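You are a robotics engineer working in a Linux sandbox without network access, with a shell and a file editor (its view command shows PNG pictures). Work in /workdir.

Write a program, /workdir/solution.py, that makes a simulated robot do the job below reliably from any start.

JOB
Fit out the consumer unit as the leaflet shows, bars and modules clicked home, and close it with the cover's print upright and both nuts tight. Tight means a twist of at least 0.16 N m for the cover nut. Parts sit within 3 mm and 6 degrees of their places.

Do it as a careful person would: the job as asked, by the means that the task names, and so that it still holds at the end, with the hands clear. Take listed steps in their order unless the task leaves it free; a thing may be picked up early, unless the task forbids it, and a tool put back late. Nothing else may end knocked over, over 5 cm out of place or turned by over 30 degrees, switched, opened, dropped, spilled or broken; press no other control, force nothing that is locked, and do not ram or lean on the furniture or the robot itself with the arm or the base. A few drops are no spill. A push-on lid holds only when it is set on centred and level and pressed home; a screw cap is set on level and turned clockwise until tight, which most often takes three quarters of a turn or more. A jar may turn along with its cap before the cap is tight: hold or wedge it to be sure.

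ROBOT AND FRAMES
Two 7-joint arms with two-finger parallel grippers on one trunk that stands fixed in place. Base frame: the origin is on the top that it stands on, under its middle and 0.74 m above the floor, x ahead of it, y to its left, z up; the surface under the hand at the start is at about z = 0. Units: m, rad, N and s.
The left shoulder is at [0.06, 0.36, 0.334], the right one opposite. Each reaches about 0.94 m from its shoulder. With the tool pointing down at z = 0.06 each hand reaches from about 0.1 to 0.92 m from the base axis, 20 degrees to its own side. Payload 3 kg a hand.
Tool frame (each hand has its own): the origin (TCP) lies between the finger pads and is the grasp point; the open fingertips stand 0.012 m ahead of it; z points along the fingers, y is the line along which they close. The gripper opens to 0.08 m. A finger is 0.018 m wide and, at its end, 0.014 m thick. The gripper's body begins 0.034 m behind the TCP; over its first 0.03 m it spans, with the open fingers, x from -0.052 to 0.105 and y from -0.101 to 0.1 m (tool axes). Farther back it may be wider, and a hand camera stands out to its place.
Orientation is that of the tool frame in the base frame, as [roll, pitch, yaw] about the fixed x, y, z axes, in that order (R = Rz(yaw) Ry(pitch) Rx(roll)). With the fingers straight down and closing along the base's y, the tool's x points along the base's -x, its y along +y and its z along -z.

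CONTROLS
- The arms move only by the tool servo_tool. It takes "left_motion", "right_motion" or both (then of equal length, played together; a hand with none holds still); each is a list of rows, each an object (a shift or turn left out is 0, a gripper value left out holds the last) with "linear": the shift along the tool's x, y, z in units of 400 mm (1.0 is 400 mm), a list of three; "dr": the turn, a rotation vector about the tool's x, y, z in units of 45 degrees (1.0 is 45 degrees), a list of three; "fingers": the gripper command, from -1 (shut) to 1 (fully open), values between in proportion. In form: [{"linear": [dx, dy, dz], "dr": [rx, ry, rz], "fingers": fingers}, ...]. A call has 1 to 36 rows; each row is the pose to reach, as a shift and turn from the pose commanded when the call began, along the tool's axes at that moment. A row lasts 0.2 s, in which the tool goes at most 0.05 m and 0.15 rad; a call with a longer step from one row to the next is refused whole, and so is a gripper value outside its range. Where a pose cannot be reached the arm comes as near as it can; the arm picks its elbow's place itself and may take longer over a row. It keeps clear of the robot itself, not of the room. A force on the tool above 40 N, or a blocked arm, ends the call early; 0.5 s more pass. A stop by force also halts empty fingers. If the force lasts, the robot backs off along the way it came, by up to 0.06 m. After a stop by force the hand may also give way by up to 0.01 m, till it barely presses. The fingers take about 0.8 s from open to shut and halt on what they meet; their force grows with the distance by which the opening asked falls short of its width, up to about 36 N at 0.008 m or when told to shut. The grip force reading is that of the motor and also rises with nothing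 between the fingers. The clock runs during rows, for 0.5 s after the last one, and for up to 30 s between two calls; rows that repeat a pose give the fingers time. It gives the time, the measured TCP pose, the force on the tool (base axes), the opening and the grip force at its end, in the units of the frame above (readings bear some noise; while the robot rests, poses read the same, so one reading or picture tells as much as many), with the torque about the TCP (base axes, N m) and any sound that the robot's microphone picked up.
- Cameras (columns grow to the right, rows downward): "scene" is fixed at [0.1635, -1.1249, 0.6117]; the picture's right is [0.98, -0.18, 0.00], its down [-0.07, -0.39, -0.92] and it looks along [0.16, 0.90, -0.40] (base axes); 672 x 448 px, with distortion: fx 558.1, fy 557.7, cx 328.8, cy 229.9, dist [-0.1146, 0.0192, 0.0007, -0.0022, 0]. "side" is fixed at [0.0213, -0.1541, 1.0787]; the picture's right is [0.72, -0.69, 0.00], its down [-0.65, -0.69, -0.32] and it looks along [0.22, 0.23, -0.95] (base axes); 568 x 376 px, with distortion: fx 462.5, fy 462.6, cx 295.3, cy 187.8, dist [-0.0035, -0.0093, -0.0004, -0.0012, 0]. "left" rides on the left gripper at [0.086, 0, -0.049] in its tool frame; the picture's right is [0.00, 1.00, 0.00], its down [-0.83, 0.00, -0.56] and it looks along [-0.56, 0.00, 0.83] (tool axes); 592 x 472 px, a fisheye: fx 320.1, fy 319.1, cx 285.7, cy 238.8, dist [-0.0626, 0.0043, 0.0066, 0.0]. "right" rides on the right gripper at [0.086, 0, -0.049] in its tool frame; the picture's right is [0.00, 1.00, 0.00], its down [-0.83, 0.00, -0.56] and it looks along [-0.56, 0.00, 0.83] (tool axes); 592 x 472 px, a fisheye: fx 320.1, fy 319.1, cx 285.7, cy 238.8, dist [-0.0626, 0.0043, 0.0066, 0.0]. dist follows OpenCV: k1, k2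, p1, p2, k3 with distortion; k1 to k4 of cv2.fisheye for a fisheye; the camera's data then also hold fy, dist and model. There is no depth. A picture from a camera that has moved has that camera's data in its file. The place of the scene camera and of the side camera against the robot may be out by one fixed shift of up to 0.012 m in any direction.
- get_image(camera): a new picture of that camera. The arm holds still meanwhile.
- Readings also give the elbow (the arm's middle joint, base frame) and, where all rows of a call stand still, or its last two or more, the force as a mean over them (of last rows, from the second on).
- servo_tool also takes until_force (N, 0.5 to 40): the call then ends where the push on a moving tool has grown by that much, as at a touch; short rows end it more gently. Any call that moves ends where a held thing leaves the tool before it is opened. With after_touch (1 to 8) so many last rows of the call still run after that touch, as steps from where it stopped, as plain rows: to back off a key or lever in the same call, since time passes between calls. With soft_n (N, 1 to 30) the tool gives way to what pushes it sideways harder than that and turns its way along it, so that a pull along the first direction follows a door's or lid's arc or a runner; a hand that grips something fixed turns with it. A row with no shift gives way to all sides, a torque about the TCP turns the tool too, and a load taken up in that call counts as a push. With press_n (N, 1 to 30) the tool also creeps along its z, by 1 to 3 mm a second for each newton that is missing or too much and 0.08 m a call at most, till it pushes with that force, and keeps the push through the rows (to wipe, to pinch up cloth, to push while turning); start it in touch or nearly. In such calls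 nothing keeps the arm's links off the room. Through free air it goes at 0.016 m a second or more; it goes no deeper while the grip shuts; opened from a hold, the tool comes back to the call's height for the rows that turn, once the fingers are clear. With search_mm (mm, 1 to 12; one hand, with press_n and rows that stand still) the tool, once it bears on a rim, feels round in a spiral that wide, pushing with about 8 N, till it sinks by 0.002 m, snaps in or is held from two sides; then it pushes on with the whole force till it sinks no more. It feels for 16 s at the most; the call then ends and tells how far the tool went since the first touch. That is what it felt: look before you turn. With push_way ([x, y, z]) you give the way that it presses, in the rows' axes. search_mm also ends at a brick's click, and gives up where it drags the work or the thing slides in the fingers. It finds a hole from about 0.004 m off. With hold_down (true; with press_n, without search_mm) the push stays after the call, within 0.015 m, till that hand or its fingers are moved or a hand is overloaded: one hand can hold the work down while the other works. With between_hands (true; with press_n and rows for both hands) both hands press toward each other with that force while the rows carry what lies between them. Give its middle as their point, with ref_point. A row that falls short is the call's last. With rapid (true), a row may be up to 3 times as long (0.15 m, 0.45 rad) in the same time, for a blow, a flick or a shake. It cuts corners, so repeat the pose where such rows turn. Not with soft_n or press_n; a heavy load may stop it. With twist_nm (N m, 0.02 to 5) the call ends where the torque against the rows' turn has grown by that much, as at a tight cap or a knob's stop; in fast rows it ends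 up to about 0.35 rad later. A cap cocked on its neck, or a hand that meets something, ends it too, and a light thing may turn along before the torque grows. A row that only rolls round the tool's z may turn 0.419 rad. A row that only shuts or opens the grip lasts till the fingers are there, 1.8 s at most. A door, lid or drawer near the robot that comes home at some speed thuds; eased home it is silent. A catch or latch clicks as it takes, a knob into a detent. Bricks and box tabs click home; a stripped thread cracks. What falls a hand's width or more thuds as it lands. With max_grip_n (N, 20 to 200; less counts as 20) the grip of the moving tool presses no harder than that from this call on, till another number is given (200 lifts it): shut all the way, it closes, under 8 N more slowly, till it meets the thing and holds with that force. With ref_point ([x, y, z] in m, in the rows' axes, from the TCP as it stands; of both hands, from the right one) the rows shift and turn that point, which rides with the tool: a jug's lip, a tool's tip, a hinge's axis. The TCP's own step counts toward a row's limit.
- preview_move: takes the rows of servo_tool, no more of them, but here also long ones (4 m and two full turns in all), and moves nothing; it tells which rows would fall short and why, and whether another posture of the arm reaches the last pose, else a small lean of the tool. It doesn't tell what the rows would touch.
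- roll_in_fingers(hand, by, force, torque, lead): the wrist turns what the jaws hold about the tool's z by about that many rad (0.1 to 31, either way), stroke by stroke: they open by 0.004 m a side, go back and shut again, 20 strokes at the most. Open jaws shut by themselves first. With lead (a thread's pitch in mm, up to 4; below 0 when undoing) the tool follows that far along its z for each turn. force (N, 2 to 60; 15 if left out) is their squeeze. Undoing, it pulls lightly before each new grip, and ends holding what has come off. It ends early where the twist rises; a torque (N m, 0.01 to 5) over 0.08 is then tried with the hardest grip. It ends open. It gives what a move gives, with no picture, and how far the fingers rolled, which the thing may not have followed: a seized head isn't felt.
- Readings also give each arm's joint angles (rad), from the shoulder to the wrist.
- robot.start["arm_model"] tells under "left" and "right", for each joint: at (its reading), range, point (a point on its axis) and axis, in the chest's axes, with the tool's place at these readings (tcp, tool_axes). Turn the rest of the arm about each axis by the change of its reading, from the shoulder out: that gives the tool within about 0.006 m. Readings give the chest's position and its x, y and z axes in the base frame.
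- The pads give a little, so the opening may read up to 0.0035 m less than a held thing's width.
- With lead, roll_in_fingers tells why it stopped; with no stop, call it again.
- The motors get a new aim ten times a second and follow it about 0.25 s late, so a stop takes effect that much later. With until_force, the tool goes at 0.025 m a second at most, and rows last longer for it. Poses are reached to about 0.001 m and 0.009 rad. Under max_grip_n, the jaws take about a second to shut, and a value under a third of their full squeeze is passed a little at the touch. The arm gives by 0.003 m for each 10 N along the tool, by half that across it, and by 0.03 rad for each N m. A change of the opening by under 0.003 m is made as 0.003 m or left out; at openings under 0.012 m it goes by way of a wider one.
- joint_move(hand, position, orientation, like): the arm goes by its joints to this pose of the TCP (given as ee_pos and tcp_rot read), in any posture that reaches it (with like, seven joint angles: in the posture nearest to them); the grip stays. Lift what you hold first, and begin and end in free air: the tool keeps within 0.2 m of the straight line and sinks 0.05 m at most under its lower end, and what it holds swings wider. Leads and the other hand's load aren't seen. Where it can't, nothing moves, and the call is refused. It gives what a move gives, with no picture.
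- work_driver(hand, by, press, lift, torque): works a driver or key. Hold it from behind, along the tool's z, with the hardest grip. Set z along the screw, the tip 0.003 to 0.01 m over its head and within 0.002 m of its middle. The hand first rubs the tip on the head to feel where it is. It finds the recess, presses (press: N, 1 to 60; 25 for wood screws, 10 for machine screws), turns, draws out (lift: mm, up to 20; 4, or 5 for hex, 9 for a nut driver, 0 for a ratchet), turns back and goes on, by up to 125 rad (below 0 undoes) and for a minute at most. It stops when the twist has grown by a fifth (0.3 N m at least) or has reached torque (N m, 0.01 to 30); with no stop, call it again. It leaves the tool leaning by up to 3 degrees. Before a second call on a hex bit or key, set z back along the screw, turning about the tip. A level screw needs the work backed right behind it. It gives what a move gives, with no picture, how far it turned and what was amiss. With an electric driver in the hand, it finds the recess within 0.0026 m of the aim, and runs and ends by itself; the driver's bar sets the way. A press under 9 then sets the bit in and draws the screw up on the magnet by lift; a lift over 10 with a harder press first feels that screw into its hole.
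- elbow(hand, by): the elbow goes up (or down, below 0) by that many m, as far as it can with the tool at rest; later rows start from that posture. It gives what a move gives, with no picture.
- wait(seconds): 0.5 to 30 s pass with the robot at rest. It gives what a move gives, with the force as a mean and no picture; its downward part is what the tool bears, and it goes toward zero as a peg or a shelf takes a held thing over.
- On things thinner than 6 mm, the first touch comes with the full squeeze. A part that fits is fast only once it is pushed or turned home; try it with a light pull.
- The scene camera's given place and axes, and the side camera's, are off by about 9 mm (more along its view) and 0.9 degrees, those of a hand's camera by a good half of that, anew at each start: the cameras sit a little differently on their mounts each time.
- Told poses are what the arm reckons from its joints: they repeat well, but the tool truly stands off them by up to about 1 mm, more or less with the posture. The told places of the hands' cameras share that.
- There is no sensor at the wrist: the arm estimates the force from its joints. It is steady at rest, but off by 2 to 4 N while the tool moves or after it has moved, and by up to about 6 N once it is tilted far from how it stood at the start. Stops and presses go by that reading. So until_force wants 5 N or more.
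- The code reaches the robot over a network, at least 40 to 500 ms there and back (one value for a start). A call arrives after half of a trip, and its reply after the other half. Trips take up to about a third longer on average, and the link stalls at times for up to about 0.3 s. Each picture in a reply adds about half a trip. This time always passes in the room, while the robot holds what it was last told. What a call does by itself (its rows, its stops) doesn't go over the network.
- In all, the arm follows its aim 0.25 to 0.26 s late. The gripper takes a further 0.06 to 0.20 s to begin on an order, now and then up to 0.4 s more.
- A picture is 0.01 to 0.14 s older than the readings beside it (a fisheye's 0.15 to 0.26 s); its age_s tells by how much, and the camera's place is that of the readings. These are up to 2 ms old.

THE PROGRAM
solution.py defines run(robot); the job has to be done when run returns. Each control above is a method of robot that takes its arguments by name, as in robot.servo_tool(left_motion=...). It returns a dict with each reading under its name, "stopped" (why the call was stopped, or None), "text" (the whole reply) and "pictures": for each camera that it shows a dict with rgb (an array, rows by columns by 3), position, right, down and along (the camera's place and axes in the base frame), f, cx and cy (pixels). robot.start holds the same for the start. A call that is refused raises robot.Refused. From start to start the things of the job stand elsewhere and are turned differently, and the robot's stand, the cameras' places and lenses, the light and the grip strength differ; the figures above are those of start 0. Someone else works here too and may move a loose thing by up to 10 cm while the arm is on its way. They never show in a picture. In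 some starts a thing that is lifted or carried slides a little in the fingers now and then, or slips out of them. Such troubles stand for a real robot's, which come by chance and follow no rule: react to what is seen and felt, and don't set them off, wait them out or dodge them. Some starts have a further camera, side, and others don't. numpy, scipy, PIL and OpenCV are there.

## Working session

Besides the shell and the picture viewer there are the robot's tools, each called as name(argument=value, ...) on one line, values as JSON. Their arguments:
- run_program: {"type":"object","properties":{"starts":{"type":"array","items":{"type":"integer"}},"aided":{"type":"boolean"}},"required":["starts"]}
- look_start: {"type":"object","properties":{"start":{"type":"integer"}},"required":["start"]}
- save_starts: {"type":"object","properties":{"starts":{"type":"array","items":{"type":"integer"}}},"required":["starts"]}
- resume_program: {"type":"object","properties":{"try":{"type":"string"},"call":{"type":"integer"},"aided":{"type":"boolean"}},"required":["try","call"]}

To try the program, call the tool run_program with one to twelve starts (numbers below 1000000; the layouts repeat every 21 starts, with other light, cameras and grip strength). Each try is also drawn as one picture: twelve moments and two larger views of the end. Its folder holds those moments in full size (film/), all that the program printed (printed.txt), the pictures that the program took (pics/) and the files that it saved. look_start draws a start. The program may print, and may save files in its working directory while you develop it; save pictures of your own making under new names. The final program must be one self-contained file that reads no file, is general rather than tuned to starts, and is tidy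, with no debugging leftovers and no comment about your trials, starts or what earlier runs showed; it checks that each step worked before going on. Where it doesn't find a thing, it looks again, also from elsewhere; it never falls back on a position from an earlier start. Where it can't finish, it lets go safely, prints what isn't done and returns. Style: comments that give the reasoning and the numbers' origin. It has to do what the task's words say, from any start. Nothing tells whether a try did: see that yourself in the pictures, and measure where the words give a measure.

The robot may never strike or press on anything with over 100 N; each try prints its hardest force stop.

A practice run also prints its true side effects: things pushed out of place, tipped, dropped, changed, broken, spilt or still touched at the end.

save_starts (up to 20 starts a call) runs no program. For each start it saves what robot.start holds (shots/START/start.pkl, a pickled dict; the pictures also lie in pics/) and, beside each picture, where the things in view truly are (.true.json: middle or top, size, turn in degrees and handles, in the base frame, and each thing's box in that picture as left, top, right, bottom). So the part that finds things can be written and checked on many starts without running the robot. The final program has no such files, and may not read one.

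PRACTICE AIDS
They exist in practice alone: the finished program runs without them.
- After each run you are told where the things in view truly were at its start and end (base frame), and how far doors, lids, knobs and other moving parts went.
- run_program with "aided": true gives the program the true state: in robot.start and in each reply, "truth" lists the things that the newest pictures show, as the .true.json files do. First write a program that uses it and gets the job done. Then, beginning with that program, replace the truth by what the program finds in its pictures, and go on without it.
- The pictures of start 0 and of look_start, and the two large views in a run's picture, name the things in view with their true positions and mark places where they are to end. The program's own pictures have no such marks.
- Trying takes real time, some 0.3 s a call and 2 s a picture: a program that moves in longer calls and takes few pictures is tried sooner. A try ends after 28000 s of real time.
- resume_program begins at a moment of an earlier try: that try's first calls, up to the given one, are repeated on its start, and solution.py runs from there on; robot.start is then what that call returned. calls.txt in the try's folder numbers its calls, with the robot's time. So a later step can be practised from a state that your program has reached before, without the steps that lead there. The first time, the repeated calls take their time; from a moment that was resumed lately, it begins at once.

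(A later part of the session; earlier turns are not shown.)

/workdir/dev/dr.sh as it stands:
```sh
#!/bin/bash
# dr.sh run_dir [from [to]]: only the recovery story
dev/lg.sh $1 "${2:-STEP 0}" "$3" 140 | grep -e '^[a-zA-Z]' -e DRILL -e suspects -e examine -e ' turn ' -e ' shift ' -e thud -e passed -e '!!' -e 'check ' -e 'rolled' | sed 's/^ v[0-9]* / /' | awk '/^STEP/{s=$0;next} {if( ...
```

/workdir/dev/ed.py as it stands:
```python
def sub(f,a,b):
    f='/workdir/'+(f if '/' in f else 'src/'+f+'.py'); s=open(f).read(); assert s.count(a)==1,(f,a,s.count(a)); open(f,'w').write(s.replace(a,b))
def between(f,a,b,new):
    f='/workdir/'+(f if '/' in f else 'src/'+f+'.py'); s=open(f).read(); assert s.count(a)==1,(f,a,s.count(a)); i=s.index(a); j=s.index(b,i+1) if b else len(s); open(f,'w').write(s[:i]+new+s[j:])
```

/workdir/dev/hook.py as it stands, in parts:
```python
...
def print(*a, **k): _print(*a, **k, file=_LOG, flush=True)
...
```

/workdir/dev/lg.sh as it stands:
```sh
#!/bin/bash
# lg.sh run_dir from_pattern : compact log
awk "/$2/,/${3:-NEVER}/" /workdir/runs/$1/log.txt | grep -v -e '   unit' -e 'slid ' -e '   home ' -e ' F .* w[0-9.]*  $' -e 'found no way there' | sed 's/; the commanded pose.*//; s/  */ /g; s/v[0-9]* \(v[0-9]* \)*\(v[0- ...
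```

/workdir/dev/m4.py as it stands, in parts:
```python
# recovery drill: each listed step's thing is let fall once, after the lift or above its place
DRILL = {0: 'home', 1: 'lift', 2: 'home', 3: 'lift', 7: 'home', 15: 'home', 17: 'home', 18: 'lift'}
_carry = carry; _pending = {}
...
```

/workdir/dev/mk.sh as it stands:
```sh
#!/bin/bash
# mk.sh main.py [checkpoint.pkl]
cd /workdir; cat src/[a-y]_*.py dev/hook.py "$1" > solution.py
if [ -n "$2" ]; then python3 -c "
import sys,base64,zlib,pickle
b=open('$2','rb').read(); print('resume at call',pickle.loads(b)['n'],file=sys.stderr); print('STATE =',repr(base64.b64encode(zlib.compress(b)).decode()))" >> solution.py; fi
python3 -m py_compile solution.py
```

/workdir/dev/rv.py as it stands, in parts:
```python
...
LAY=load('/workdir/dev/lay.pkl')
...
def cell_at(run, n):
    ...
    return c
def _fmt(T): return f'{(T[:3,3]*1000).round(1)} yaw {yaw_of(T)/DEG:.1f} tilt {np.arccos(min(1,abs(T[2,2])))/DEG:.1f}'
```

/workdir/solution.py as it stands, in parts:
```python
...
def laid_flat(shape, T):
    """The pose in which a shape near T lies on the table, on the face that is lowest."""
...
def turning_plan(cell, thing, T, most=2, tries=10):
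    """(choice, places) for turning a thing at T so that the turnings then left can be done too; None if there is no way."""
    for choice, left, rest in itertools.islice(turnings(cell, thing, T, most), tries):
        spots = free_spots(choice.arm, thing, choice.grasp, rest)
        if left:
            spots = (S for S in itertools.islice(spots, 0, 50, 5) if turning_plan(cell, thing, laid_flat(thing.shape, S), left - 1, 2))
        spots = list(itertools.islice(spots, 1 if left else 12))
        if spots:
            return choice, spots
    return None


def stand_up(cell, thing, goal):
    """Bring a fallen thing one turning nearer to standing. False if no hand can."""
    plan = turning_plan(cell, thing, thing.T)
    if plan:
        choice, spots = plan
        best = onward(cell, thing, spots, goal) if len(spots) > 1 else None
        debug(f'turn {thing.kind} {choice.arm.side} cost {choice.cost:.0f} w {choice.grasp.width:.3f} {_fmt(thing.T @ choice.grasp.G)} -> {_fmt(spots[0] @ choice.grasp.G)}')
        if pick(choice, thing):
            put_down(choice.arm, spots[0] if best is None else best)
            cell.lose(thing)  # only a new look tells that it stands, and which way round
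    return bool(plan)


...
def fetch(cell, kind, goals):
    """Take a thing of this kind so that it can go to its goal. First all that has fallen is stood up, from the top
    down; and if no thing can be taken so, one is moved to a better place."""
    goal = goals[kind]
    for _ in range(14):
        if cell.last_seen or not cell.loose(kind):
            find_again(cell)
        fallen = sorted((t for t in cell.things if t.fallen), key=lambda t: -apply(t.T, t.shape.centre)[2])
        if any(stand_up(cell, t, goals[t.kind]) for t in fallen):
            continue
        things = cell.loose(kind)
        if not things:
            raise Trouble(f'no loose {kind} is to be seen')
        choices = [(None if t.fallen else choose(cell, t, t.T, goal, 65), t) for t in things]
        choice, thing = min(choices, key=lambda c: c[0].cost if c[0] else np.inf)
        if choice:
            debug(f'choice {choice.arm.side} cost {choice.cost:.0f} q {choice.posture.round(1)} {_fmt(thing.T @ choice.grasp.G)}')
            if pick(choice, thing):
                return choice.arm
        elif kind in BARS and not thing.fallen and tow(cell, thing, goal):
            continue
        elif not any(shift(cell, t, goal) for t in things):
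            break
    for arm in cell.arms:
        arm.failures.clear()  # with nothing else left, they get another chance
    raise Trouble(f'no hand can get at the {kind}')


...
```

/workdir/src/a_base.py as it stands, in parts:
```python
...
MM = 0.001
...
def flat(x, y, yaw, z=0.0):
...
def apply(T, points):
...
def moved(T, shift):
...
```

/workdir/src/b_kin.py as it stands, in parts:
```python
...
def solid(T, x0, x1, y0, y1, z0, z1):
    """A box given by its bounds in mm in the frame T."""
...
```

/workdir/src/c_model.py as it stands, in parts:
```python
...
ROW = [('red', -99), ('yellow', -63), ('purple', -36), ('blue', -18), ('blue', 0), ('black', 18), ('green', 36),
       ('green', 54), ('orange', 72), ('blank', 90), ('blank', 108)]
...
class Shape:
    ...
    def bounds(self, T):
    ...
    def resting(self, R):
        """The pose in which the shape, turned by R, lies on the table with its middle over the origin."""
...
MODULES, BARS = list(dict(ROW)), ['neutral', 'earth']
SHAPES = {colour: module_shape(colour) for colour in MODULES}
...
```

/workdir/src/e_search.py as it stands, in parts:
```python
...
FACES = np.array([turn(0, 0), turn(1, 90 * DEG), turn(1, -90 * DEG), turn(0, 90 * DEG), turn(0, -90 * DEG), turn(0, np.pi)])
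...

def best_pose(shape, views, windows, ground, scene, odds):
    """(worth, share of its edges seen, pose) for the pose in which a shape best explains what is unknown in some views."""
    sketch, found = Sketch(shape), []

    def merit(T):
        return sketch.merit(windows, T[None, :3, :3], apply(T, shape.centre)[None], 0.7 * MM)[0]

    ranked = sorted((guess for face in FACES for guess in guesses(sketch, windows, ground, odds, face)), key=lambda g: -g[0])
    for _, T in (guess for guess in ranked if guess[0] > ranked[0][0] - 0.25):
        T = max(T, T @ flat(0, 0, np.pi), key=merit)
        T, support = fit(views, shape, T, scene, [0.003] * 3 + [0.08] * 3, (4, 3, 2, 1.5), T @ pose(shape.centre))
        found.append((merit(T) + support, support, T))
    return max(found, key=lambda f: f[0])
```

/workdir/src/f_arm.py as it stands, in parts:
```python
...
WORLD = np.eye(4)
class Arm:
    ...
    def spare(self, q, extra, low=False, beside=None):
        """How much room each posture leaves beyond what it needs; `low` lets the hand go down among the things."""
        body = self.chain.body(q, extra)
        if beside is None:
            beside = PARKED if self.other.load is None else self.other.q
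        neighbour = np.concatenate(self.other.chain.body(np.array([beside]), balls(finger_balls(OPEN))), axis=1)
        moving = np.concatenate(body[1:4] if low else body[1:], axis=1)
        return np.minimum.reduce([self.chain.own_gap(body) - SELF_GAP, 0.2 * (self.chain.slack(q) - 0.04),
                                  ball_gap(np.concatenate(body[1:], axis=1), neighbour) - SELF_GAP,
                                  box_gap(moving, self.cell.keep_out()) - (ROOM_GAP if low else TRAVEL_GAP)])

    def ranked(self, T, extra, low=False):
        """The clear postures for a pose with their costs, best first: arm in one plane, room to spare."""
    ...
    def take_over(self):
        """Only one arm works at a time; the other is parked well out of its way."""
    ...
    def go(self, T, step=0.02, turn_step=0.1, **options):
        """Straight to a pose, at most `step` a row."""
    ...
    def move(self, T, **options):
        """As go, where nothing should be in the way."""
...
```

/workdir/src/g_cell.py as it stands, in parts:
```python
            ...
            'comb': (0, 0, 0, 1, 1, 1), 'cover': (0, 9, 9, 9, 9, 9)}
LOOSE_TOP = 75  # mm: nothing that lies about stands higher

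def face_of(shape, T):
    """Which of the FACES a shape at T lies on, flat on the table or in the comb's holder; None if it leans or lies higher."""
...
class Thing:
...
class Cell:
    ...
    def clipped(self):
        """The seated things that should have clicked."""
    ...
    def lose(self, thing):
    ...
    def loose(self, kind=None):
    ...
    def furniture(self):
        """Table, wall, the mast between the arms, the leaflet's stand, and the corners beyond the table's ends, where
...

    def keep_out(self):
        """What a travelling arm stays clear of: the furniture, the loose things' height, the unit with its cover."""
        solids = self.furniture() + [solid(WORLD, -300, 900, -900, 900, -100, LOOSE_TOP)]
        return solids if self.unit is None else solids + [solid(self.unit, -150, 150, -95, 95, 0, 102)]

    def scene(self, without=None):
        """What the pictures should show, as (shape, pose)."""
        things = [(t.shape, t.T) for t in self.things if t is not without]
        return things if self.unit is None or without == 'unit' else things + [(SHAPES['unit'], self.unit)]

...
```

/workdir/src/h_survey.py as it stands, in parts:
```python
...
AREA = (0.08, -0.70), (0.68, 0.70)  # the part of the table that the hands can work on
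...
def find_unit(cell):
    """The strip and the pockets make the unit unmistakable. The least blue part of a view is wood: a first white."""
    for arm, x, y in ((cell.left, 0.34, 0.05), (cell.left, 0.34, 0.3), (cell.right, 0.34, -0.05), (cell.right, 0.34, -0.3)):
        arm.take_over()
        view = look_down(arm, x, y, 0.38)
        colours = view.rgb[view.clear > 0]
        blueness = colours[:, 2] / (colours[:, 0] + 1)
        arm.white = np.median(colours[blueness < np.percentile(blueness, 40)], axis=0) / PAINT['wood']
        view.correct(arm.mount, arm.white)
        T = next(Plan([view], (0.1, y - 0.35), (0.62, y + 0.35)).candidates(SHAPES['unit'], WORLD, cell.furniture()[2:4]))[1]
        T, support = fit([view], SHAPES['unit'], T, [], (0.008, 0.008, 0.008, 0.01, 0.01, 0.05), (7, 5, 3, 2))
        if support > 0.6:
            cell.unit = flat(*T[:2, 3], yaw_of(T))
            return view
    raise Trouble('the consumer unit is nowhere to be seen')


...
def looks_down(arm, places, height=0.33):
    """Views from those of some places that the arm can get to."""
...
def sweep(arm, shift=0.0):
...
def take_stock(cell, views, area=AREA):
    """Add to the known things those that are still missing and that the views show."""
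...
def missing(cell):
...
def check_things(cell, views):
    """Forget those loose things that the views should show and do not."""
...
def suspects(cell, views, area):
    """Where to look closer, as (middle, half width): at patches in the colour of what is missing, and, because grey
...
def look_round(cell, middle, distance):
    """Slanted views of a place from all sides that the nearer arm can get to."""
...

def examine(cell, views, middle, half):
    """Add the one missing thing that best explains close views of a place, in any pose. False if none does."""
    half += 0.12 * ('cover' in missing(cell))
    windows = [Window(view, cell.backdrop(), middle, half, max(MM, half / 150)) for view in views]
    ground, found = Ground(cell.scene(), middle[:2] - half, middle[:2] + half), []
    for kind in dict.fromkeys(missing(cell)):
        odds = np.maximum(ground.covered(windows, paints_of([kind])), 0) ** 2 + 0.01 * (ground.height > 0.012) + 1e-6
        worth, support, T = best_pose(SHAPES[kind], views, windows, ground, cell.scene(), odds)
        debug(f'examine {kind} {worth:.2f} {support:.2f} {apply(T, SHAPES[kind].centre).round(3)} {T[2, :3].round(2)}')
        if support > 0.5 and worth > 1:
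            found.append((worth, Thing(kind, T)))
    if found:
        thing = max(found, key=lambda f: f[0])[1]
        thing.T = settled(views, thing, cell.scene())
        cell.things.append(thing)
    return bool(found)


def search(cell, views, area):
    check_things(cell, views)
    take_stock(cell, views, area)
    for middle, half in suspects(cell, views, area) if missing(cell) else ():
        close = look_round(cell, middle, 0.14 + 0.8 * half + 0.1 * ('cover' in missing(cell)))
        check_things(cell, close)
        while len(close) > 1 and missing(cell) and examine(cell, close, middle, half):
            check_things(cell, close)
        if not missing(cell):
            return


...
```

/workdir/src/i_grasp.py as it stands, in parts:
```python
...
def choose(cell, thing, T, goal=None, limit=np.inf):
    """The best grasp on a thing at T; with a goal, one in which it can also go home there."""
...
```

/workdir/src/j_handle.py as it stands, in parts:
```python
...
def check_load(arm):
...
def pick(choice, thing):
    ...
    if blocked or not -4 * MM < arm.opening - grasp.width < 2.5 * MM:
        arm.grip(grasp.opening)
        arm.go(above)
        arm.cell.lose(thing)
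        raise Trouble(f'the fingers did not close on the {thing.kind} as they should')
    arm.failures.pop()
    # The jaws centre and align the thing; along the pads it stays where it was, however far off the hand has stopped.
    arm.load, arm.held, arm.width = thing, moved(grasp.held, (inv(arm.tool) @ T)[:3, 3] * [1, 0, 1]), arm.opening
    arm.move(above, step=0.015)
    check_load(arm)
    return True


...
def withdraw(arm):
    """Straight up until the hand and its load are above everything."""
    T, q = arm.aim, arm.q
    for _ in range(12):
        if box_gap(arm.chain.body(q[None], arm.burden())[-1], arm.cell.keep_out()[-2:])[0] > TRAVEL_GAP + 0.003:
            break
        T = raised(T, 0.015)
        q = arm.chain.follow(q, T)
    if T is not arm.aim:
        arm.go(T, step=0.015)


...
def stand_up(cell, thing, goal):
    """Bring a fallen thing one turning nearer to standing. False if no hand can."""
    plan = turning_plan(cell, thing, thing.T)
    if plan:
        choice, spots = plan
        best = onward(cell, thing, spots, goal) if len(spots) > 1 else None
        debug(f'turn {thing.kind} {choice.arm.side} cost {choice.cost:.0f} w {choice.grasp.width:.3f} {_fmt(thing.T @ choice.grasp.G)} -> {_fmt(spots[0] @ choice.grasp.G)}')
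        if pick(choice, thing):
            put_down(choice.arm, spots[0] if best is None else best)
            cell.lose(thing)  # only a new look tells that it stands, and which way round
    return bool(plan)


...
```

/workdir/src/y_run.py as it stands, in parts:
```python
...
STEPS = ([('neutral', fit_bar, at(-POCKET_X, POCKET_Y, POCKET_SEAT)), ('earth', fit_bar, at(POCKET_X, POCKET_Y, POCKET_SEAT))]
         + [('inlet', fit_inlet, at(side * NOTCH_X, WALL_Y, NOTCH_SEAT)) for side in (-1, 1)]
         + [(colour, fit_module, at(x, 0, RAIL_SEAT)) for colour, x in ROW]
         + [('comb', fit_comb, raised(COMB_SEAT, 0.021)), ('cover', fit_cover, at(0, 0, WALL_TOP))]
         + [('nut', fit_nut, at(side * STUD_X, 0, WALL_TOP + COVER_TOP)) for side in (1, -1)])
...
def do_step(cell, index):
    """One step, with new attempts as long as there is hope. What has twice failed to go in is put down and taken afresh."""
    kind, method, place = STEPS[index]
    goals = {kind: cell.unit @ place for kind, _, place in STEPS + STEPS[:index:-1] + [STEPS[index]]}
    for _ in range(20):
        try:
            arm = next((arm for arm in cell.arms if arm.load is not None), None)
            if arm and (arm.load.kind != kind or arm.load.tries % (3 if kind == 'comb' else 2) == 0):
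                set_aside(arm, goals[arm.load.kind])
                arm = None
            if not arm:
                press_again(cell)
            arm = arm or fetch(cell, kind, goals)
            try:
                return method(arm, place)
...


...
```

View /workdir/view/a.png

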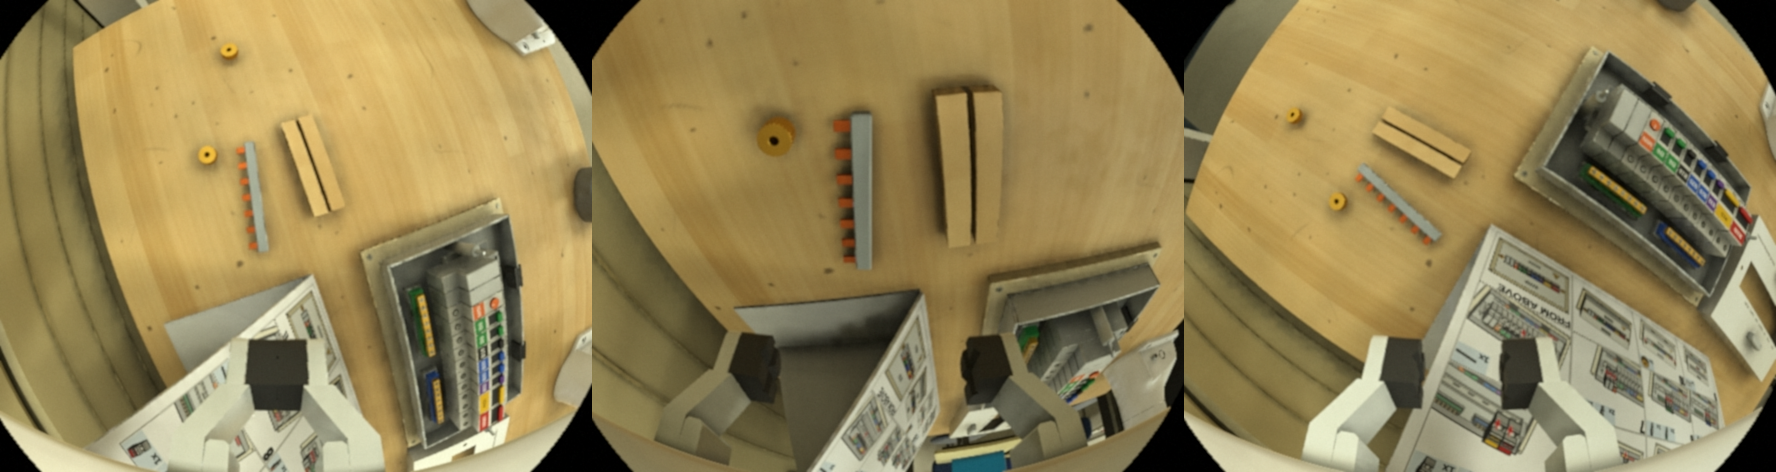

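```bash
cd /workdir && cat > /tmp/e.py <<'E'
exec(open('/workdir/dev/ed.py').read())
sub('e_search','''def best_pose(shape, views, windows, ground, scene, odds):
    """(worth, share of its edges seen, pose) for the pose in which a shape best explains what is unknown in some views."""''',
'''def best_pose(shape, views, windows, ground, scene, odds, hints):
    """(worth, share of its edges seen, pose) for the pose in which a shape best explains what is unknown in some views.
    `hints` are poses to try besides."""''')
sub('e_search','''    for _, T in (guess for guess in ranked if guess[0] > ranked[0][0] - 0.25):''','''    for T in hints + [T for worth, T in ranked if worth > ranked[0][0] - 0.25]:''')
sub('h_survey','def examine(cell, views, middle, half):','def examine(cell, views, middle, half, hints):')
sub('h_survey','''        worth, support, T = best_pose(SHAPES[kind], views, windows, ground, cell.scene(), odds)
''','''        near = [t.T for t in hints if t.kind == kind and np.linalg.norm(t.T[:3, 3] - middle) < half]
        worth, support, T = best_pose(SHAPES[kind], views, windows, ground, cell.scene(), odds, near)
''')
sub('h_survey','''            if support > 0.6:
                thing.T = T''','''            if support > (0.4 if thing.kind == 'nut' else 0.6):  # brass stands out little from the wood
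                thing.T = T''')
between('h_survey','def search(',None,'''def search(cell, views, area, last_seen=()):
    """Look closely wherever some views hint at a missing thing. From afar a thing on its side may pass for one that
    stands, so what is found so is only returned as hints."""
    check_things(cell, views)
    count = len(cell.things)
    take_stock(cell, views, area)
    cell.things, hints = cell.things[:count], cell.things[count:]
    places = [(apply(t.T, t.shape.centre), 0.1) for t in hints] + (suspects(cell, views, area) if missing(cell) else [])
    done = []
    for middle, half in places + [(np.r_[spot, 0.02], 0.1) for spot in last_seen]:
        if missing(cell) and all(np.linalg.norm((middle - other)[:2]) > 0.05 for other in done):
            done.append(middle)
            close = look_round(cell, middle, 0.14 + 0.8 * half + 0.1 * ('cover' in missing(cell)))
            check_things(cell, close)
            while len(close) > 1 and missing(cell) and examine(cell, close, middle, half, hints):
                check_things(cell, close)
    return hints


def find_again(cell):
    """Look for what is missing: round the places where it was last seen, then all over the table from new places."""
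    # On their sides the modules look alike, so only those that stand keep their names.
    for thing in [t for t in cell.things if t.fallen and t.kind in MODULES]:
        cell.lose(thing)
    while cell.last_seen and missing(cell):
        x, y = np.clip(cell.last_seen.pop(0), *AREA)
        arm = cell.left if y > 0 else cell.right
        arm.take_over()
        views = looks_down(arm, [(max(x + dx, 0.25), y + dy) for dx, dy in ((0.05, 0), (-0.03, 0.07), (-0.03, -0.07))], 0.3)
        search(cell, views, np.clip([(x - 0.2, y - 0.2), (x + 0.2, y + 0.2)], *AREA), [(x, y)])
    cell.last_seen.clear()
    hints = []
    for shift in (0.03, -0.02):
        views = []
        for arm in cell.arms if missing(cell) else ():
            arm.take_over()
            views += sweep(arm, shift)
        if views:
            hints = search(cell, views, AREA)
    for thing in hints:  # a close look was of no help
        if thing.kind in missing(cell) and all(np.linalg.norm((thing.T - t.T)[:3, 3]) > 0.018 for t in cell.loose()):
            cell.things.append(thing)
''')
sub('j_handle','''            cell.lose(thing)  # only a new look tells that it stands, and which way round
''','''            if thing.kind in MODULES or face_of(thing.shape, thing.T) is None:
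                cell.lose(thing)  # only a new look tells which module it is, or how a slanted thing has settled
''')
between('g_cell','    def keep_out','    def scene','''    def heaps(self):
        """Boxes round all things: the loose ones' height everywhere, any that stand on end, the unit with its cover."""
        boxes = [solid(WORLD, -300, 900, -900, 900, -100, LOOSE_TOP)]
        boxes += [box for box in (t.shape.bounds(t.T) for t in self.loose() if t not in (self.left.load, self.right.load))
                  if box[0][2, 3] + np.abs(box[0][2, :3]) @ box[1] > LOOSE_TOP * MM]
        return boxes if self.unit is None else boxes + [solid(self.unit, -150, 150, -95, 95, 0, 102)]

''')
sub('g_cell','nothing that lies about stands higher','the height of the modules')
sub('f_arm','self.cell.keep_out())','self.cell.furniture() + self.cell.heaps())')
sub('j_handle','arm.cell.keep_out()[-2:]','arm.cell.heaps()')
sub('j_handle','''    arm.move(above, step=0.015)
    check_load(arm)''','''    if thing.fallen:  # it may be caught on something
        arm.move(moved(arm.aim, way / way[2] * 0.012), step=0.002, soft_n=5)
    arm.move(above, step=0.015)
    check_load(arm)''')
sub('j_handle',"arm.move(moved(arm.aim, way / way[2] * 0.012), step=0.002, soft_n=5)","arm.go(moved(arm.tool, way / way[2] * 0.012), step=0.002)")
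E
python3 /tmp/e.py; grep -n keep_out src/*.py; cat > dev/t66.py <<'E'
exec(open('/workdir/dev/rv.py').read())
c=cell_at('runs/044_start12',115)
for xy,yaw in (((0.404,-0.202),-0.2),((0.3,-0.2),1),((0.3,-0.2),2.5),((0.3,-0.2),-2)):
  for f in (1,2):
    t=Thing('comb',flat(*xy,yaw)@SHAPES['comb'].resting(FACES[f])); c.things.append(t)
    for goal in (c.unit@STEPS[15][2],None):
        ch=choose(c,t,t.T,goal); print(xy,yaw,f,t.fallen,ch and (ch.arm.side,round(ch.cost),_fmt(t.T@ch.grasp.G)))
    c.things.remove(t)
E
python3 dev/t66.py
```

```text
(0.404, -0.202) -0.2 1 False None
(0.404, -0.202) -0.2 1 False None
(0.404, -0.202) -0.2 2 False None
(0.404, -0.202) -0.2 2 False None
(0.3, -0.2) 1 1 False None
(0.3, -0.2) 1 1 False None
(0.3, -0.2) 1 2 False None
(0.3, -0.2) 1 2 False None
(0.3, -0.2) 2.5 1 False None
(0.3, -0.2) 2.5 1 False None
(0.3, -0.2) 2.5 2 False None
(0.3, -0.2) 2.5 2 False None
(0.3, -0.2) -2 1 False None
(0.3, -0.2) -2 1 False None
(0.3, -0.2) -2 2 False None
(0.3, -0.2) -2 2 False None
```

```bash
cd /workdir && cat > /tmp/e.py <<'E'
exec(open('/workdir/dev/ed.py').read())
between('g_cell','        boxes = [solid(WORLD','        return boxes if','''        top = LOOSE_TOP if len(self.clipped()) < len(ROW + BARS) else SHAPES['cover'].size[2] / MM + 2
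        boxes = [solid(WORLD, -300, 900, -900, 900, -100, top)]
        boxes += [box for box in (t.shape.bounds(t.T) for t in self.loose() if t not in (self.left.load, self.right.load))
                  if box[0][2, 3] + np.abs(box[0][2, :3]) @ box[1] > top * MM]
''')
E
python3 /tmp/e.py; python3 dev/t66.py
```

```text
(0.404, -0.202) -0.2 1 False ('right', 22, '[ 419.2 -205.1  100. ] yaw 168.5 tilt 81.0')
(0.404, -0.202) -0.2 1 False ('right', 17, '[ 419.2 -205.1  100. ] yaw 168.5 tilt 81.0')
(0.404, -0.202) -0.2 2 False ('left', 67, '[ 388.8 -198.9  100. ] yaw -11.5 tilt 81.0')
(0.404, -0.202) -0.2 2 False ('left', 53, '[ 388.8 -198.9  100. ] yaw -11.5 tilt 81.0')
(0.3, -0.2) 1 1 False None
(0.3, -0.2) 1 1 False None
(0.3, -0.2) 1 2 False None
(0.3, -0.2) 1 2 False None
(0.3, -0.2) 2.5 1 False None
(0.3, -0.2) 2.5 1 False None
(0.3, -0.2) 2.5 2 False ('right', 23, '[ 312.4 -209.3  100. ] yaw 143.2 tilt 81.0')
(0.3, -0.2) 2.5 2 False ('right', 18, '[ 312.4 -209.3  100. ] yaw 143.2 tilt 81.0')
(0.3, -0.2) -2 1 False None
(0.3, -0.2) -2 1 False None
(0.3, -0.2) -2 2 False None
(0.3, -0.2) -2 2 False None
```

```bash
cd /workdir && cat > /tmp/e.py <<'E'
exec(open('/workdir/dev/ed.py').read())
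sub('j_handle','''        if left:
            spots = (S for S in itertools.islice(spots, 0, 50, 5) if turning_plan(cell, thing, laid_flat(thing.shape, S), left - 1, 2))
        spots = list(itertools.islice(spots, 1 if left else 12))
''','''        spots = (S for S in itertools.islice(spots, 0, 60, 3) if not left or turning_plan(cell, thing, laid_flat(thing.shape, S), left - 1, 2))
        spots = list(itertools.islice(spots, 1 if left else None))
''')
sub('j_handle','''        elif not any(shift(cell, t, goal) for t in things):''','''        elif not any(way(cell, t, goal) for way in (shift, stand_up) for t in things):''')
sub('j_handle','"""Bring a fallen thing one turning nearer to standing. False if no hand can."""','"""Bring a fallen thing one turning nearer to standing, or one that stands to a roomier place. False if no hand can."""')
sub('dev/m4.py',"15: 'home',","12: 'home', 15: 'home', 16: 'lift',")
E
python3 /tmp/e.py; dev/mk.sh dev/m4.py; sed -i 's/for _ in range(20):$/for _ in range(5):/' solution.py; python3 -c "
exec(open('/workdir/dev/rv.py').read())
for k in range(20): print(k, [round(t['centre'][1]+0.27,2) for t in LAY[k] if 'comb' in t['name']], end='; ')"
```

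```text
0 [0.1]; 1 [0.05]; 2 [0.0]; 3 [0.05]; 4 [-0.05]; 5 [-0.1]; 6 [0.1]; 7 [0.05]; 8 [-0.05]; 9 [-0.1]; 10 [0.05]; 11 [0.0]; 12 [0.1]; 13 [0.1]; 14 [-0.1]; 15 [0.05]; 16 [0.0]; 17 [0.1]; 18 [0.0]; 19 [0.05]; 
```

run_program(starts=[15,16], aided=true)

```text
start 15: the program ran to its end; ended at 5228 s after 2840 calls; force stops 1, the hardest at 40 N; side effects: none; picture: runs/045_start15/film.png
truly, at the start (base frame, m): cable inlet middle [0.229, 0.13, 0.012], turned -59.0 degrees; cable inlet middle [0.192, 0.05, 0.012], turned -113.0 degrees; comb busbar middle [0.485, -0.22, 0.015], turned -90.0 degrees; consumer unit cover middle [0.393, 0.372, 0.028], turned -99.0 degrees; neutral bar middle [0.166, 0.193, 0.011], turned -118.0 degrees; earth bar middle [0.204, 0.464, 0.011], turned -84.0 degrees; red main switch middle [0.386, -0.303, 0.037], turned -98.0 degrees; yellow trip switch middle [0.389, -0.154, 0.037], turned -95.0 degrees; purple marked breaker middle [0.174, -0.247, 0.037], turned -80.0 degrees; blue marked breaker middle [0.246, -0.139, 0.037], turned -94.0 degrees; blue marked breaker middle [0.217, -0.337, 0.037], turned -75.0 degrees; black marked breaker middle [0.288, -0.25, 0.037], turned -97.0 degrees; green marked breaker middle [0.335, -0.449, 0.037], turned -83.0 degrees; green marked breaker middle [0.143, -0.113, 0.037], turned -87.0 degrees; stair timer module middle [0.404, -0.23, 0.035], turned -85.0 degrees; blank module middle [0.408, -0.354, 0.033], turned -90.0 degrees
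truly, at the end (base frame, m): cable inlet middle [0.272, 0.11, 0.033], turned -90.0 degrees; cable inlet middle [0.271, -0.01, 0.033], turned -90.0 degrees; comb busbar middle [0.324, 0.05, 0.067], turned -90.0 degrees; consumer unit cover middle [0.361, 0.05, 0.073], turned -90.0 degrees; neutral bar middle [0.175, 0.178, 0.011], turned 90.0 degrees; earth bar middle [0.204, 0.464, 0.011], turned -84.0 degrees; red main switch middle [0.36, 0.149, 0.059], turned -90.0 degrees; yellow trip switch middle [0.36, 0.113, 0.059], turned -90.0 degrees; purple marked breaker middle [0.36, 0.086, 0.059], turned -90.0 degrees; blue marked breaker middle [0.36, 0.068, 0.059], turned -90.0 degrees; blue marked breaker middle [0.36, 0.05, 0.059], turned -90.0 degrees; black marked breaker middle [0.36, 0.032, 0.059], turned -90.0 degrees; green marked breaker middle [0.36, 0.014, 0.059], turned -90.0 degrees; green marked breaker middle [0.36, -0.004, 0.059], turned -90.0 degrees; stair timer module middle [0.36, -0.022, 0.057], turned -90.0 degrees; blank module middle [0.36, -0.04, 0.055], turned -90.0 degrees
gave up the neutral could not be fitted
gave up the earth could not be fitted
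gave up the comb could not be fitted
gave up the nut could not be fitted
done

start 16: the program ran to its end; ended at 1939 s after 1161 calls; force stops 4, the hardest at 49 N; side effects: none; picture: runs/045_start16/film.png
truly, at the start (base frame, m): cable inlet middle [0.175, 0.044, 0.012], turned -74.0 degrees; cable inlet middle [0.223, -0.015, 0.012], turned -118.0 degrees; comb busbar middle [0.485, -0.27, 0.015], turned -90.0 degrees; consumer unit cover middle [0.436, 0.38, 0.028], turned -107.0 degrees; neutral bar middle [0.243, 0.173, 0.011], turned -114.0 degrees; earth bar middle [0.192, 0.413, 0.011], turned -118.0 degrees; red main switch middle [0.397, -0.336, 0.037], turned -92.0 degrees; yellow trip switch middle [0.397, -0.22, 0.037], turned -108.0 degrees; purple marked breaker middle [0.177, -0.22, 0.037], turned -125.0 degrees; blue marked breaker middle [0.197, -0.129, 0.037], turned -103.0 degrees; blue marked breaker middle [0.284, -0.371, 0.037], turned -108.0 degrees; black marked breaker middle [0.276, -0.202, 0.037], turned -72.0 degrees; green marked breaker middle [0.264, -0.48, 0.037], turned -109.0 degrees; green marked breaker middle [0.272, -0.296, 0.037], turned -95.0 degrees; stair timer module middle [0.409, -0.281, 0.035], turned -88.0 degrees; blank module middle [0.391, -0.396, 0.033], turned -99.0 degrees
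truly, at the end (base frame, m): cable inlet middle [0.272, 0.06, 0.033], turned 90.0 degrees; cable inlet middle [0.271, -0.06, 0.033], turned -90.0 degrees; comb busbar middle [0.485, -0.27, 0.015], turned -90.0 degrees; consumer unit cover middle [0.436, 0.38, 0.028], turned -107.0 degrees; neutral bar middle [0.422, 0.06, 0.036], turned 90.0 degrees; earth bar middle [0.422, -0.06, 0.036], turned 90.0 degrees; red main switch middle [0.36, 0.099, 0.059], turned -90.0 degrees; yellow trip switch middle [0.36, 0.063, 0.059], turned -91.0 degrees; purple marked breaker middle [0.36, 0.036, 0.059], turned -91.0 degrees; blue marked breaker middle [0.36, 0.018, 0.059], turned -90.0 degrees; blue marked breaker middle [0.349, -0.225, 0.037], turned -61.0 degrees; black marked breaker middle [0.276, -0.202, 0.037], turned -72.0 degrees; green marked breaker middle [0.264, -0.48, 0.037], turned -109.0 degrees; green marked breaker middle [0.272, -0.296, 0.037], turned -95.0 degrees; stair timer module middle [0.409, -0.281, 0.035], turned -88.0 degrees; blank module middle [0.391, -0.396, 0.033], turned -99.0 degrees
gave up the blue could not be fitted
done
```

```bash
cd /workdir && for s in 15 16; do echo == $s; dev/dr.sh 045_start$s | grep -v -e rolled -e thud -e 'has slipped out' -e 'check nut' -e suspects | head -75; done
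```

```text
== 15
STEP 0 neutral
neutral: stopped (right hand): the held thing left the tool
 examine neutral 1.68 0.87 [0.238 0.209 0.007] [ 0. -1. 0.01] 
 turn neutral left cost 136 w 0.022 [224.7 179.1 19.1] yaw 67.1 tilt 30.0 -> [160.4 181. 76. ] yaw 29.9 tilt 60.0 
neutral: the fingers did not close on the neutral as they should
 examine neutral 1.67 0.87 [0.238 0.209 0.007] [ 0. -1. 0.05] 
 turn neutral right cost 136 w 0.022 [224.8 179.1 18.9] yaw 67.2 tilt 30.0 -> [160.4 181. 76. ] yaw 29.9 tilt 60.0 
neutral: the fingers did not close on the neutral as they should
 examine neutral 1.67 0.86 [0.238 0.21 0.007] [ 0. -1. 0.04] 
 turn neutral right cost 146 w 0.022 [220.1 168. 15.9] yaw -112.9 tilt 15.0 -> [157.8 154.5 88. ] yaw -150.1 tilt 75.0 
neutral: the fingers did not close on the neutral as they should
 examine neutral 1.68 0.87 [0.238 0.209 0.007] [ 0. -1. 0.] 
 turn neutral left cost 149 w 0.022 [227.1 184.6 21.9] yaw -112.9 tilt 30.0 -> [163. 157.5 70. ] yaw -150.1 tilt 60.0 
neutral: the fingers did not close on the neutral as they should
STEP 1 earth
 examine neutral 1.67 0.86 [0.238 0.209 0.007] [ 0. -1. 0.02] 
 turn neutral right cost 150 w 0.022 [227.2 184.5 22. ] yaw -112.8 tilt 30.0 -> [163. 157.5 70. ] yaw -150.1 tilt 60.0 
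 turn neutral right cost 357 w 0.022 [247.8 232.4 16.1] yaw 67.1 tilt 0.0 -> [163.6 173.4 16. ] yaw 59.9 tilt 0.0 
 examine neutral 1.68 0.86 [0.237 0.21 0.007] [ 0. -1. 0.01] 
 turn neutral right cost 356 w 0.022 [246.9 231.7 16. ] yaw 66.7 tilt 0.0 -> [162. 170.8 16. ] yaw 59.9 tilt 0.0 
earth: the fingers did not close on the neutral as they should
 examine neutral 1.67 0.87 [0.237 0.21 0.007] [ 0. -1. 0.01] 
 turn neutral right cost 356 w 0.022 [246.8 231.7 16.1] yaw -113.3 tilt 0.0 -> [162. 170.8 16. ] yaw -120.1 tilt 0.0 
earth: the fingers did not close on the neutral as they should
 examine neutral 1.69 0.87 [0.237 0.21 0.007] [ 0. -1. 0.02] 
 turn neutral left cost 365 w 0.022 [246.8 231.7 16. ] yaw -113.3 tilt 15.0 -> [195.8 187. 16. ] yaw -150.1 tilt 15.0 
earth: the fingers did not close on the neutral as they should
 examine neutral 1.68 0.87 [0.237 0.21 0.007] [ 0. -1. 0.05] 
 turn neutral right cost 365 w 0.022 [246.9 231.6 16. ] yaw -113.3 tilt 15.0 -> [162. 170.8 16. ] yaw -120.1 tilt 15.0 
earth: the fingers did not close on the neutral as they should
STEP 2 inlet
 examine neutral 1.67 0.86 [0.237 0.21 0.007] [ 0. -1. 0.] 
 turn neutral right cost 370 w 0.022 [246.9 231.7 19. ] yaw 66.6 tilt 15.0 -> [162. 170.8 19. ] yaw 59.9 tilt 15.0 
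 turn neutral left cost 113 w 0.022 [150. 150. 22.] yaw 59.9 tilt 30.0 -> [200. 185. 43.] yaw 89.9 tilt 60.0 
 turn neutral right cost 41 w 0.014 [200. 200. 67.] yaw -0.1 tilt 30.0 -> [170.1 186.5 28. ] yaw -150.1 tilt 45.0 
 examine neutral 1.47 0.81 [0.175 0.178 0.011] [-0. 0.03 1. ] 
 DRILL drop inlet [271.5 108.8 164.8] yaw 89.6 tilt 0.1
 examine inlet 0.54 0.38 [ 0.28 -0.08 0.031] [-1. 0.04 -0.03] 
 examine inlet 1.56 0.86 [0.316 0.127 0.027] [ 0.01 -0.01 -1. ] 
 turn inlet left cost 112 w 0.014 [318.3 125.5 38.9] yaw 143.2 tilt 44.4 -> [200. 10.8 23.7] yaw 89.9 tilt 30.0 
 check neutral 0.77 1.4 1.8 0.0 -0 0 -1
 examine inlet 1.48 0.90 [0.2 0.005 0.015] [1. 0.01 0. ] 
 turn inlet right cost 41 w 0.014 [200.2 5.5 24.4] yaw 88.9 tilt 30.0 -> [183.7 275. 17.4] yaw 179.9 tilt 45.0 
 check purple 0.70 -2.6 -0.5 -0.1 -0 -0 -35
 examine inlet 0.73 0.47 [0.282 0.172 0.037] [ 0.09 -0.17 -0.98] 
 examine inlet 0.45 0.32 [0.281 0.176 0.035] [-0.02 -0.17 0.99] 
 examine inlet 0.45 0.25 [0.283 0.169 0.039] [-0.35 0.66 0.66] 
 examine inlet 0.71 0.48 [0.281 0.17 0.04 ] [0.27 0.17 0.95] 
 examine inlet 0.56 0.43 [0.438 0.112 0.038] [-0.33 -0.07 -0.94] 
 examine inlet 0.28 0.28 [ 0.381 -0.333 0.074] [-0.21 0.39 0.89] 
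 examine inlet 0.61 0.46 [0.283 0.173 0.037] [0.1 0.68 0.72] 
STEP 3 inlet
 shift inlet left cost 49 [172.1 277.1 26.8] yaw 178.2 tilt 45.0 [175. 50. -0.9] yaw -30.1 tilt 0.0 
 DRILL drop inlet [209.5 -42.6 187.9] yaw 149.4 tilt 0.0
 examine inlet 1.55 0.97 [ 0.21 -0.044 0.012] [-0.05 0. 1. ] 
 shift inlet left cost 26 [209.7 -43.4 23.6] yaw 56.4 tilt 0.0 [200. -25. -0.9] yaw 89.9 tilt 0.0 
inlet: the inlet does not go in
inlet: the inlet does not go in
STEP 6 purple
 shift purple left cost 43 [ 173.1 -246.4 61.6] yaw 98.2 tilt 15.0 [ 350. -175. 0.] yaw -60.1 tilt 0.0 
 shift purple left cost 52 [ 174.4 -247.6 61.4] yaw -80.0 tilt 15.0 [ 350. -175. 0.] yaw -60.1 tilt 0.0 
 shift purple right cost 58 [ 173.5 -244.1 61.3] yaw -80.3 tilt 60.0 [ 475. -350. 0.] yaw -150.1 tilt 0.0 
STEP 7 blue
blue: stopped in row 5 (left hand): the held thing left the tool
 examine blue 1.70 0.91 [ 0.244 -0.14 0.037] [0. 0. 1.] 
 DRILL drop blue [360.1 65. 201.3] yaw 89.8 tilt 0.2
 examine blue 0.18 0.27 [ 0.252 -0.037 0.05 ] [ 0.16 0.25 -0.95] 
 examine blue 1.36 0.95 [0.368 0.005 0.035] [-1. 0. -0.] 
 turn blue left cost 43 w 0.045 [368.2 -19.5 47.4] yaw -88.7 tilt 30.1 -> [ 237. -125. 60.5] yaw 179.9 tilt 60.0 
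blue: stopped (left hand): the held thing left the tool
 check green 0.18 2.5 5.8 -0.0 -0 -0 -92
 examine blue 1.76 0.88 [ 0.164 -0.115 0.037] [0. 0. 1.] 
 examine green 1.60 0.83 [ 0.118 -0.1 0.036] [0. 0. 1.] 
 examine green 1.61 0.84 [ 0.118 -0.1 0.036] [0. 0. 1.] 
STEP 8 blue
== 16
STEP 0 neutral
 DRILL drop neutral [422.9 58.4 157.7] yaw -90.7 tilt 0.2
 check red 0.91 1.0 -3.2 -0.1 0 -0 3
 examine neutral 1.64 0.88 [0.396 0.074 0.035] [ 0.03 -1. -0.02] 
 turn neutral left cost 106 w 0.022 [405.5 81.2 44.3] yaw 36.5 tilt 28.2 -> [295.6 482.8 55. ] yaw -60.5 tilt 60.0 
 turn neutral left cost 38 w 0.014 [305.2 478. 88. ] yaw -150.5 tilt 75.0 -> [199.6 105. 17. ] yaw -90.5 tilt 15.0 
STEP 1 earth
 DRILL drop earth [264.3 458.1 124.4] yaw -175.2 tilt 29.9
 examine earth 1.56 0.89 [0.263 0.452 0.011] [-0. -0. 1.] 
earth: the earth does not go in
STEP 2 inlet
 DRILL drop inlet [272.3 60.5 165.6] yaw -90.5 tilt 0.2
 check inlet 0.43 -4.6 -2.3 -0.0 -0 0 -40
 examine inlet 1.77 0.78 [0.169 0.047 0.007] [ 0.07 -0.99 -0.08] 
 examine inlet 1.76 0.84 [0.138 0.05 0.007] [-0.03 -1. 0.08] 
 turn inlet left cost 84 w 0.023 [177. 44.8 17. ] yaw 157.5 tilt 5.9 -> [182.8 145.4 15.8] yaw 149.5 tilt 0.0 
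 turn inlet left cost 66 w 0.030 [140.6 49. 22.2] yaw -17.2 tilt 30.0 -> [275.1 463.7 19.7] yaw -90.5 tilt 45.0 
 turn inlet left cost 288 w 0.023 [138.7 52.9 19.2] yaw -104.7 tilt 15.0 -> [302.6 473.5 18.8] yaw 149.5 tilt 15.0 
 turn inlet left cost 53 w 0.030 [176.5 152.6 21.8] yaw 59.5 tilt 30.0 -> [156.8 163.1 19.7] yaw 119.5 tilt 45.0 
 examine inlet 1.49 0.88 [0.206 0.228 0.012] [ 0.02 -0.01 1. ] 
 turn inlet left cost 80 w 0.030 [293.9 464.7 21.8] yaw -120.5 tilt 30.0 -> [305.8 484.8 28.4] yaw -120.5 tilt 45.0 
 examine inlet 1.50 0.87 [0.199 0.145 0.012] [-0.01 -0.01 1. ] 
STEP 3 inlet
 DRILL drop inlet [206.6 226.3 128.2] yaw -61.0 tilt 0.2
 examine inlet 1.51 0.90 [0.212 0.227 0.012] [-0. -0.02 1. ] 
STEP 6 purple
 shift purple left cost 27 [ 175. -220.2 61.5] yaw 55.3 tilt 15.0 [ 350. -225. 0.] yaw -60.5 tilt 0.0 
STEP 7 blue
 DRILL drop blue [359.8 15.2 201.4] yaw 89.7 tilt 0.2
 examine blue 0.71 0.59 [ 0.312 -0.045 0.055] [-0.42 -0.12 -0.9 ] 
 examine blue 0.33 0.26 [0.457 0.362 0.09 ] [-0.12 -0. -0.99] 
 examine blue 0.30 0.19 [0.372 0.395 0.056] [ 0.88 0.03 -0.47] 
 examine blue 0.76 0.68 [ 0.371 -0.032 0.057] [ 0.16 0.15 -0.98] 
 examine blue 0.29 0.23 [0.37 0.399 0.058] [ 0.85 -0.14 -0.5 ] 
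 examine blue 0.29 0.18 [0.371 0.395 0.055] [-0.88 -0.03 -0.47] 
 examine blue 0.36 0.27 [0.393 0.408 0.061] [ 0.77 -0.06 -0.64] 
 examine blue 0.62 0.49 [0.4 0.083 0.085] [ 0.63 -0.05 -0.77] 
 examine blue 0.35 0.26 [0.484 0.367 0.08 ] [-0.72 -0.01 -0.7 ] 
 shift blue left cost 39 [ 282.6 -371.8 61.6] yaw 71.7 tilt 15.0 [ 350. -225. 0.] yaw -60.5 tilt 0.0 
 [1853] servo l 360.5 8.0 146.8 F 0 1 1 w45.0 snap the force on the tool passed its limit at 45 N (the readings are from 
blue: stopped in row 6 (left hand): the force on the tool passed its limit at 45 N (the readings are from after the stop)
 [1862] servo l 361.6 8.6 146.8 F -1 0 2 w45.0 the force on the tool passed its limit at 49 N (the readings are from 
blue: stopped in row 7 (left hand): the force on the tool passed its limit at 49 N (the readings are from after the stop)
 [1899] servo l 361.2 8.6 146.7 F 0 0 2 w45.0 the force on the tool passed its limit at 46 N (the readings are from 
blue: stopped in row 6 (left hand): the force on the tool passed its limit at 46 N (the readings are from after the stop)
 [1908] servo l 360.6 8.6 146.9 F -2 1 3 w45.0 the force on the tool passed its limit at 48 N (the readings are from 
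blue: stopped in row 7 (left hand): the force on the tool passed its limit at 48 N (the readings are from after the stop)
```

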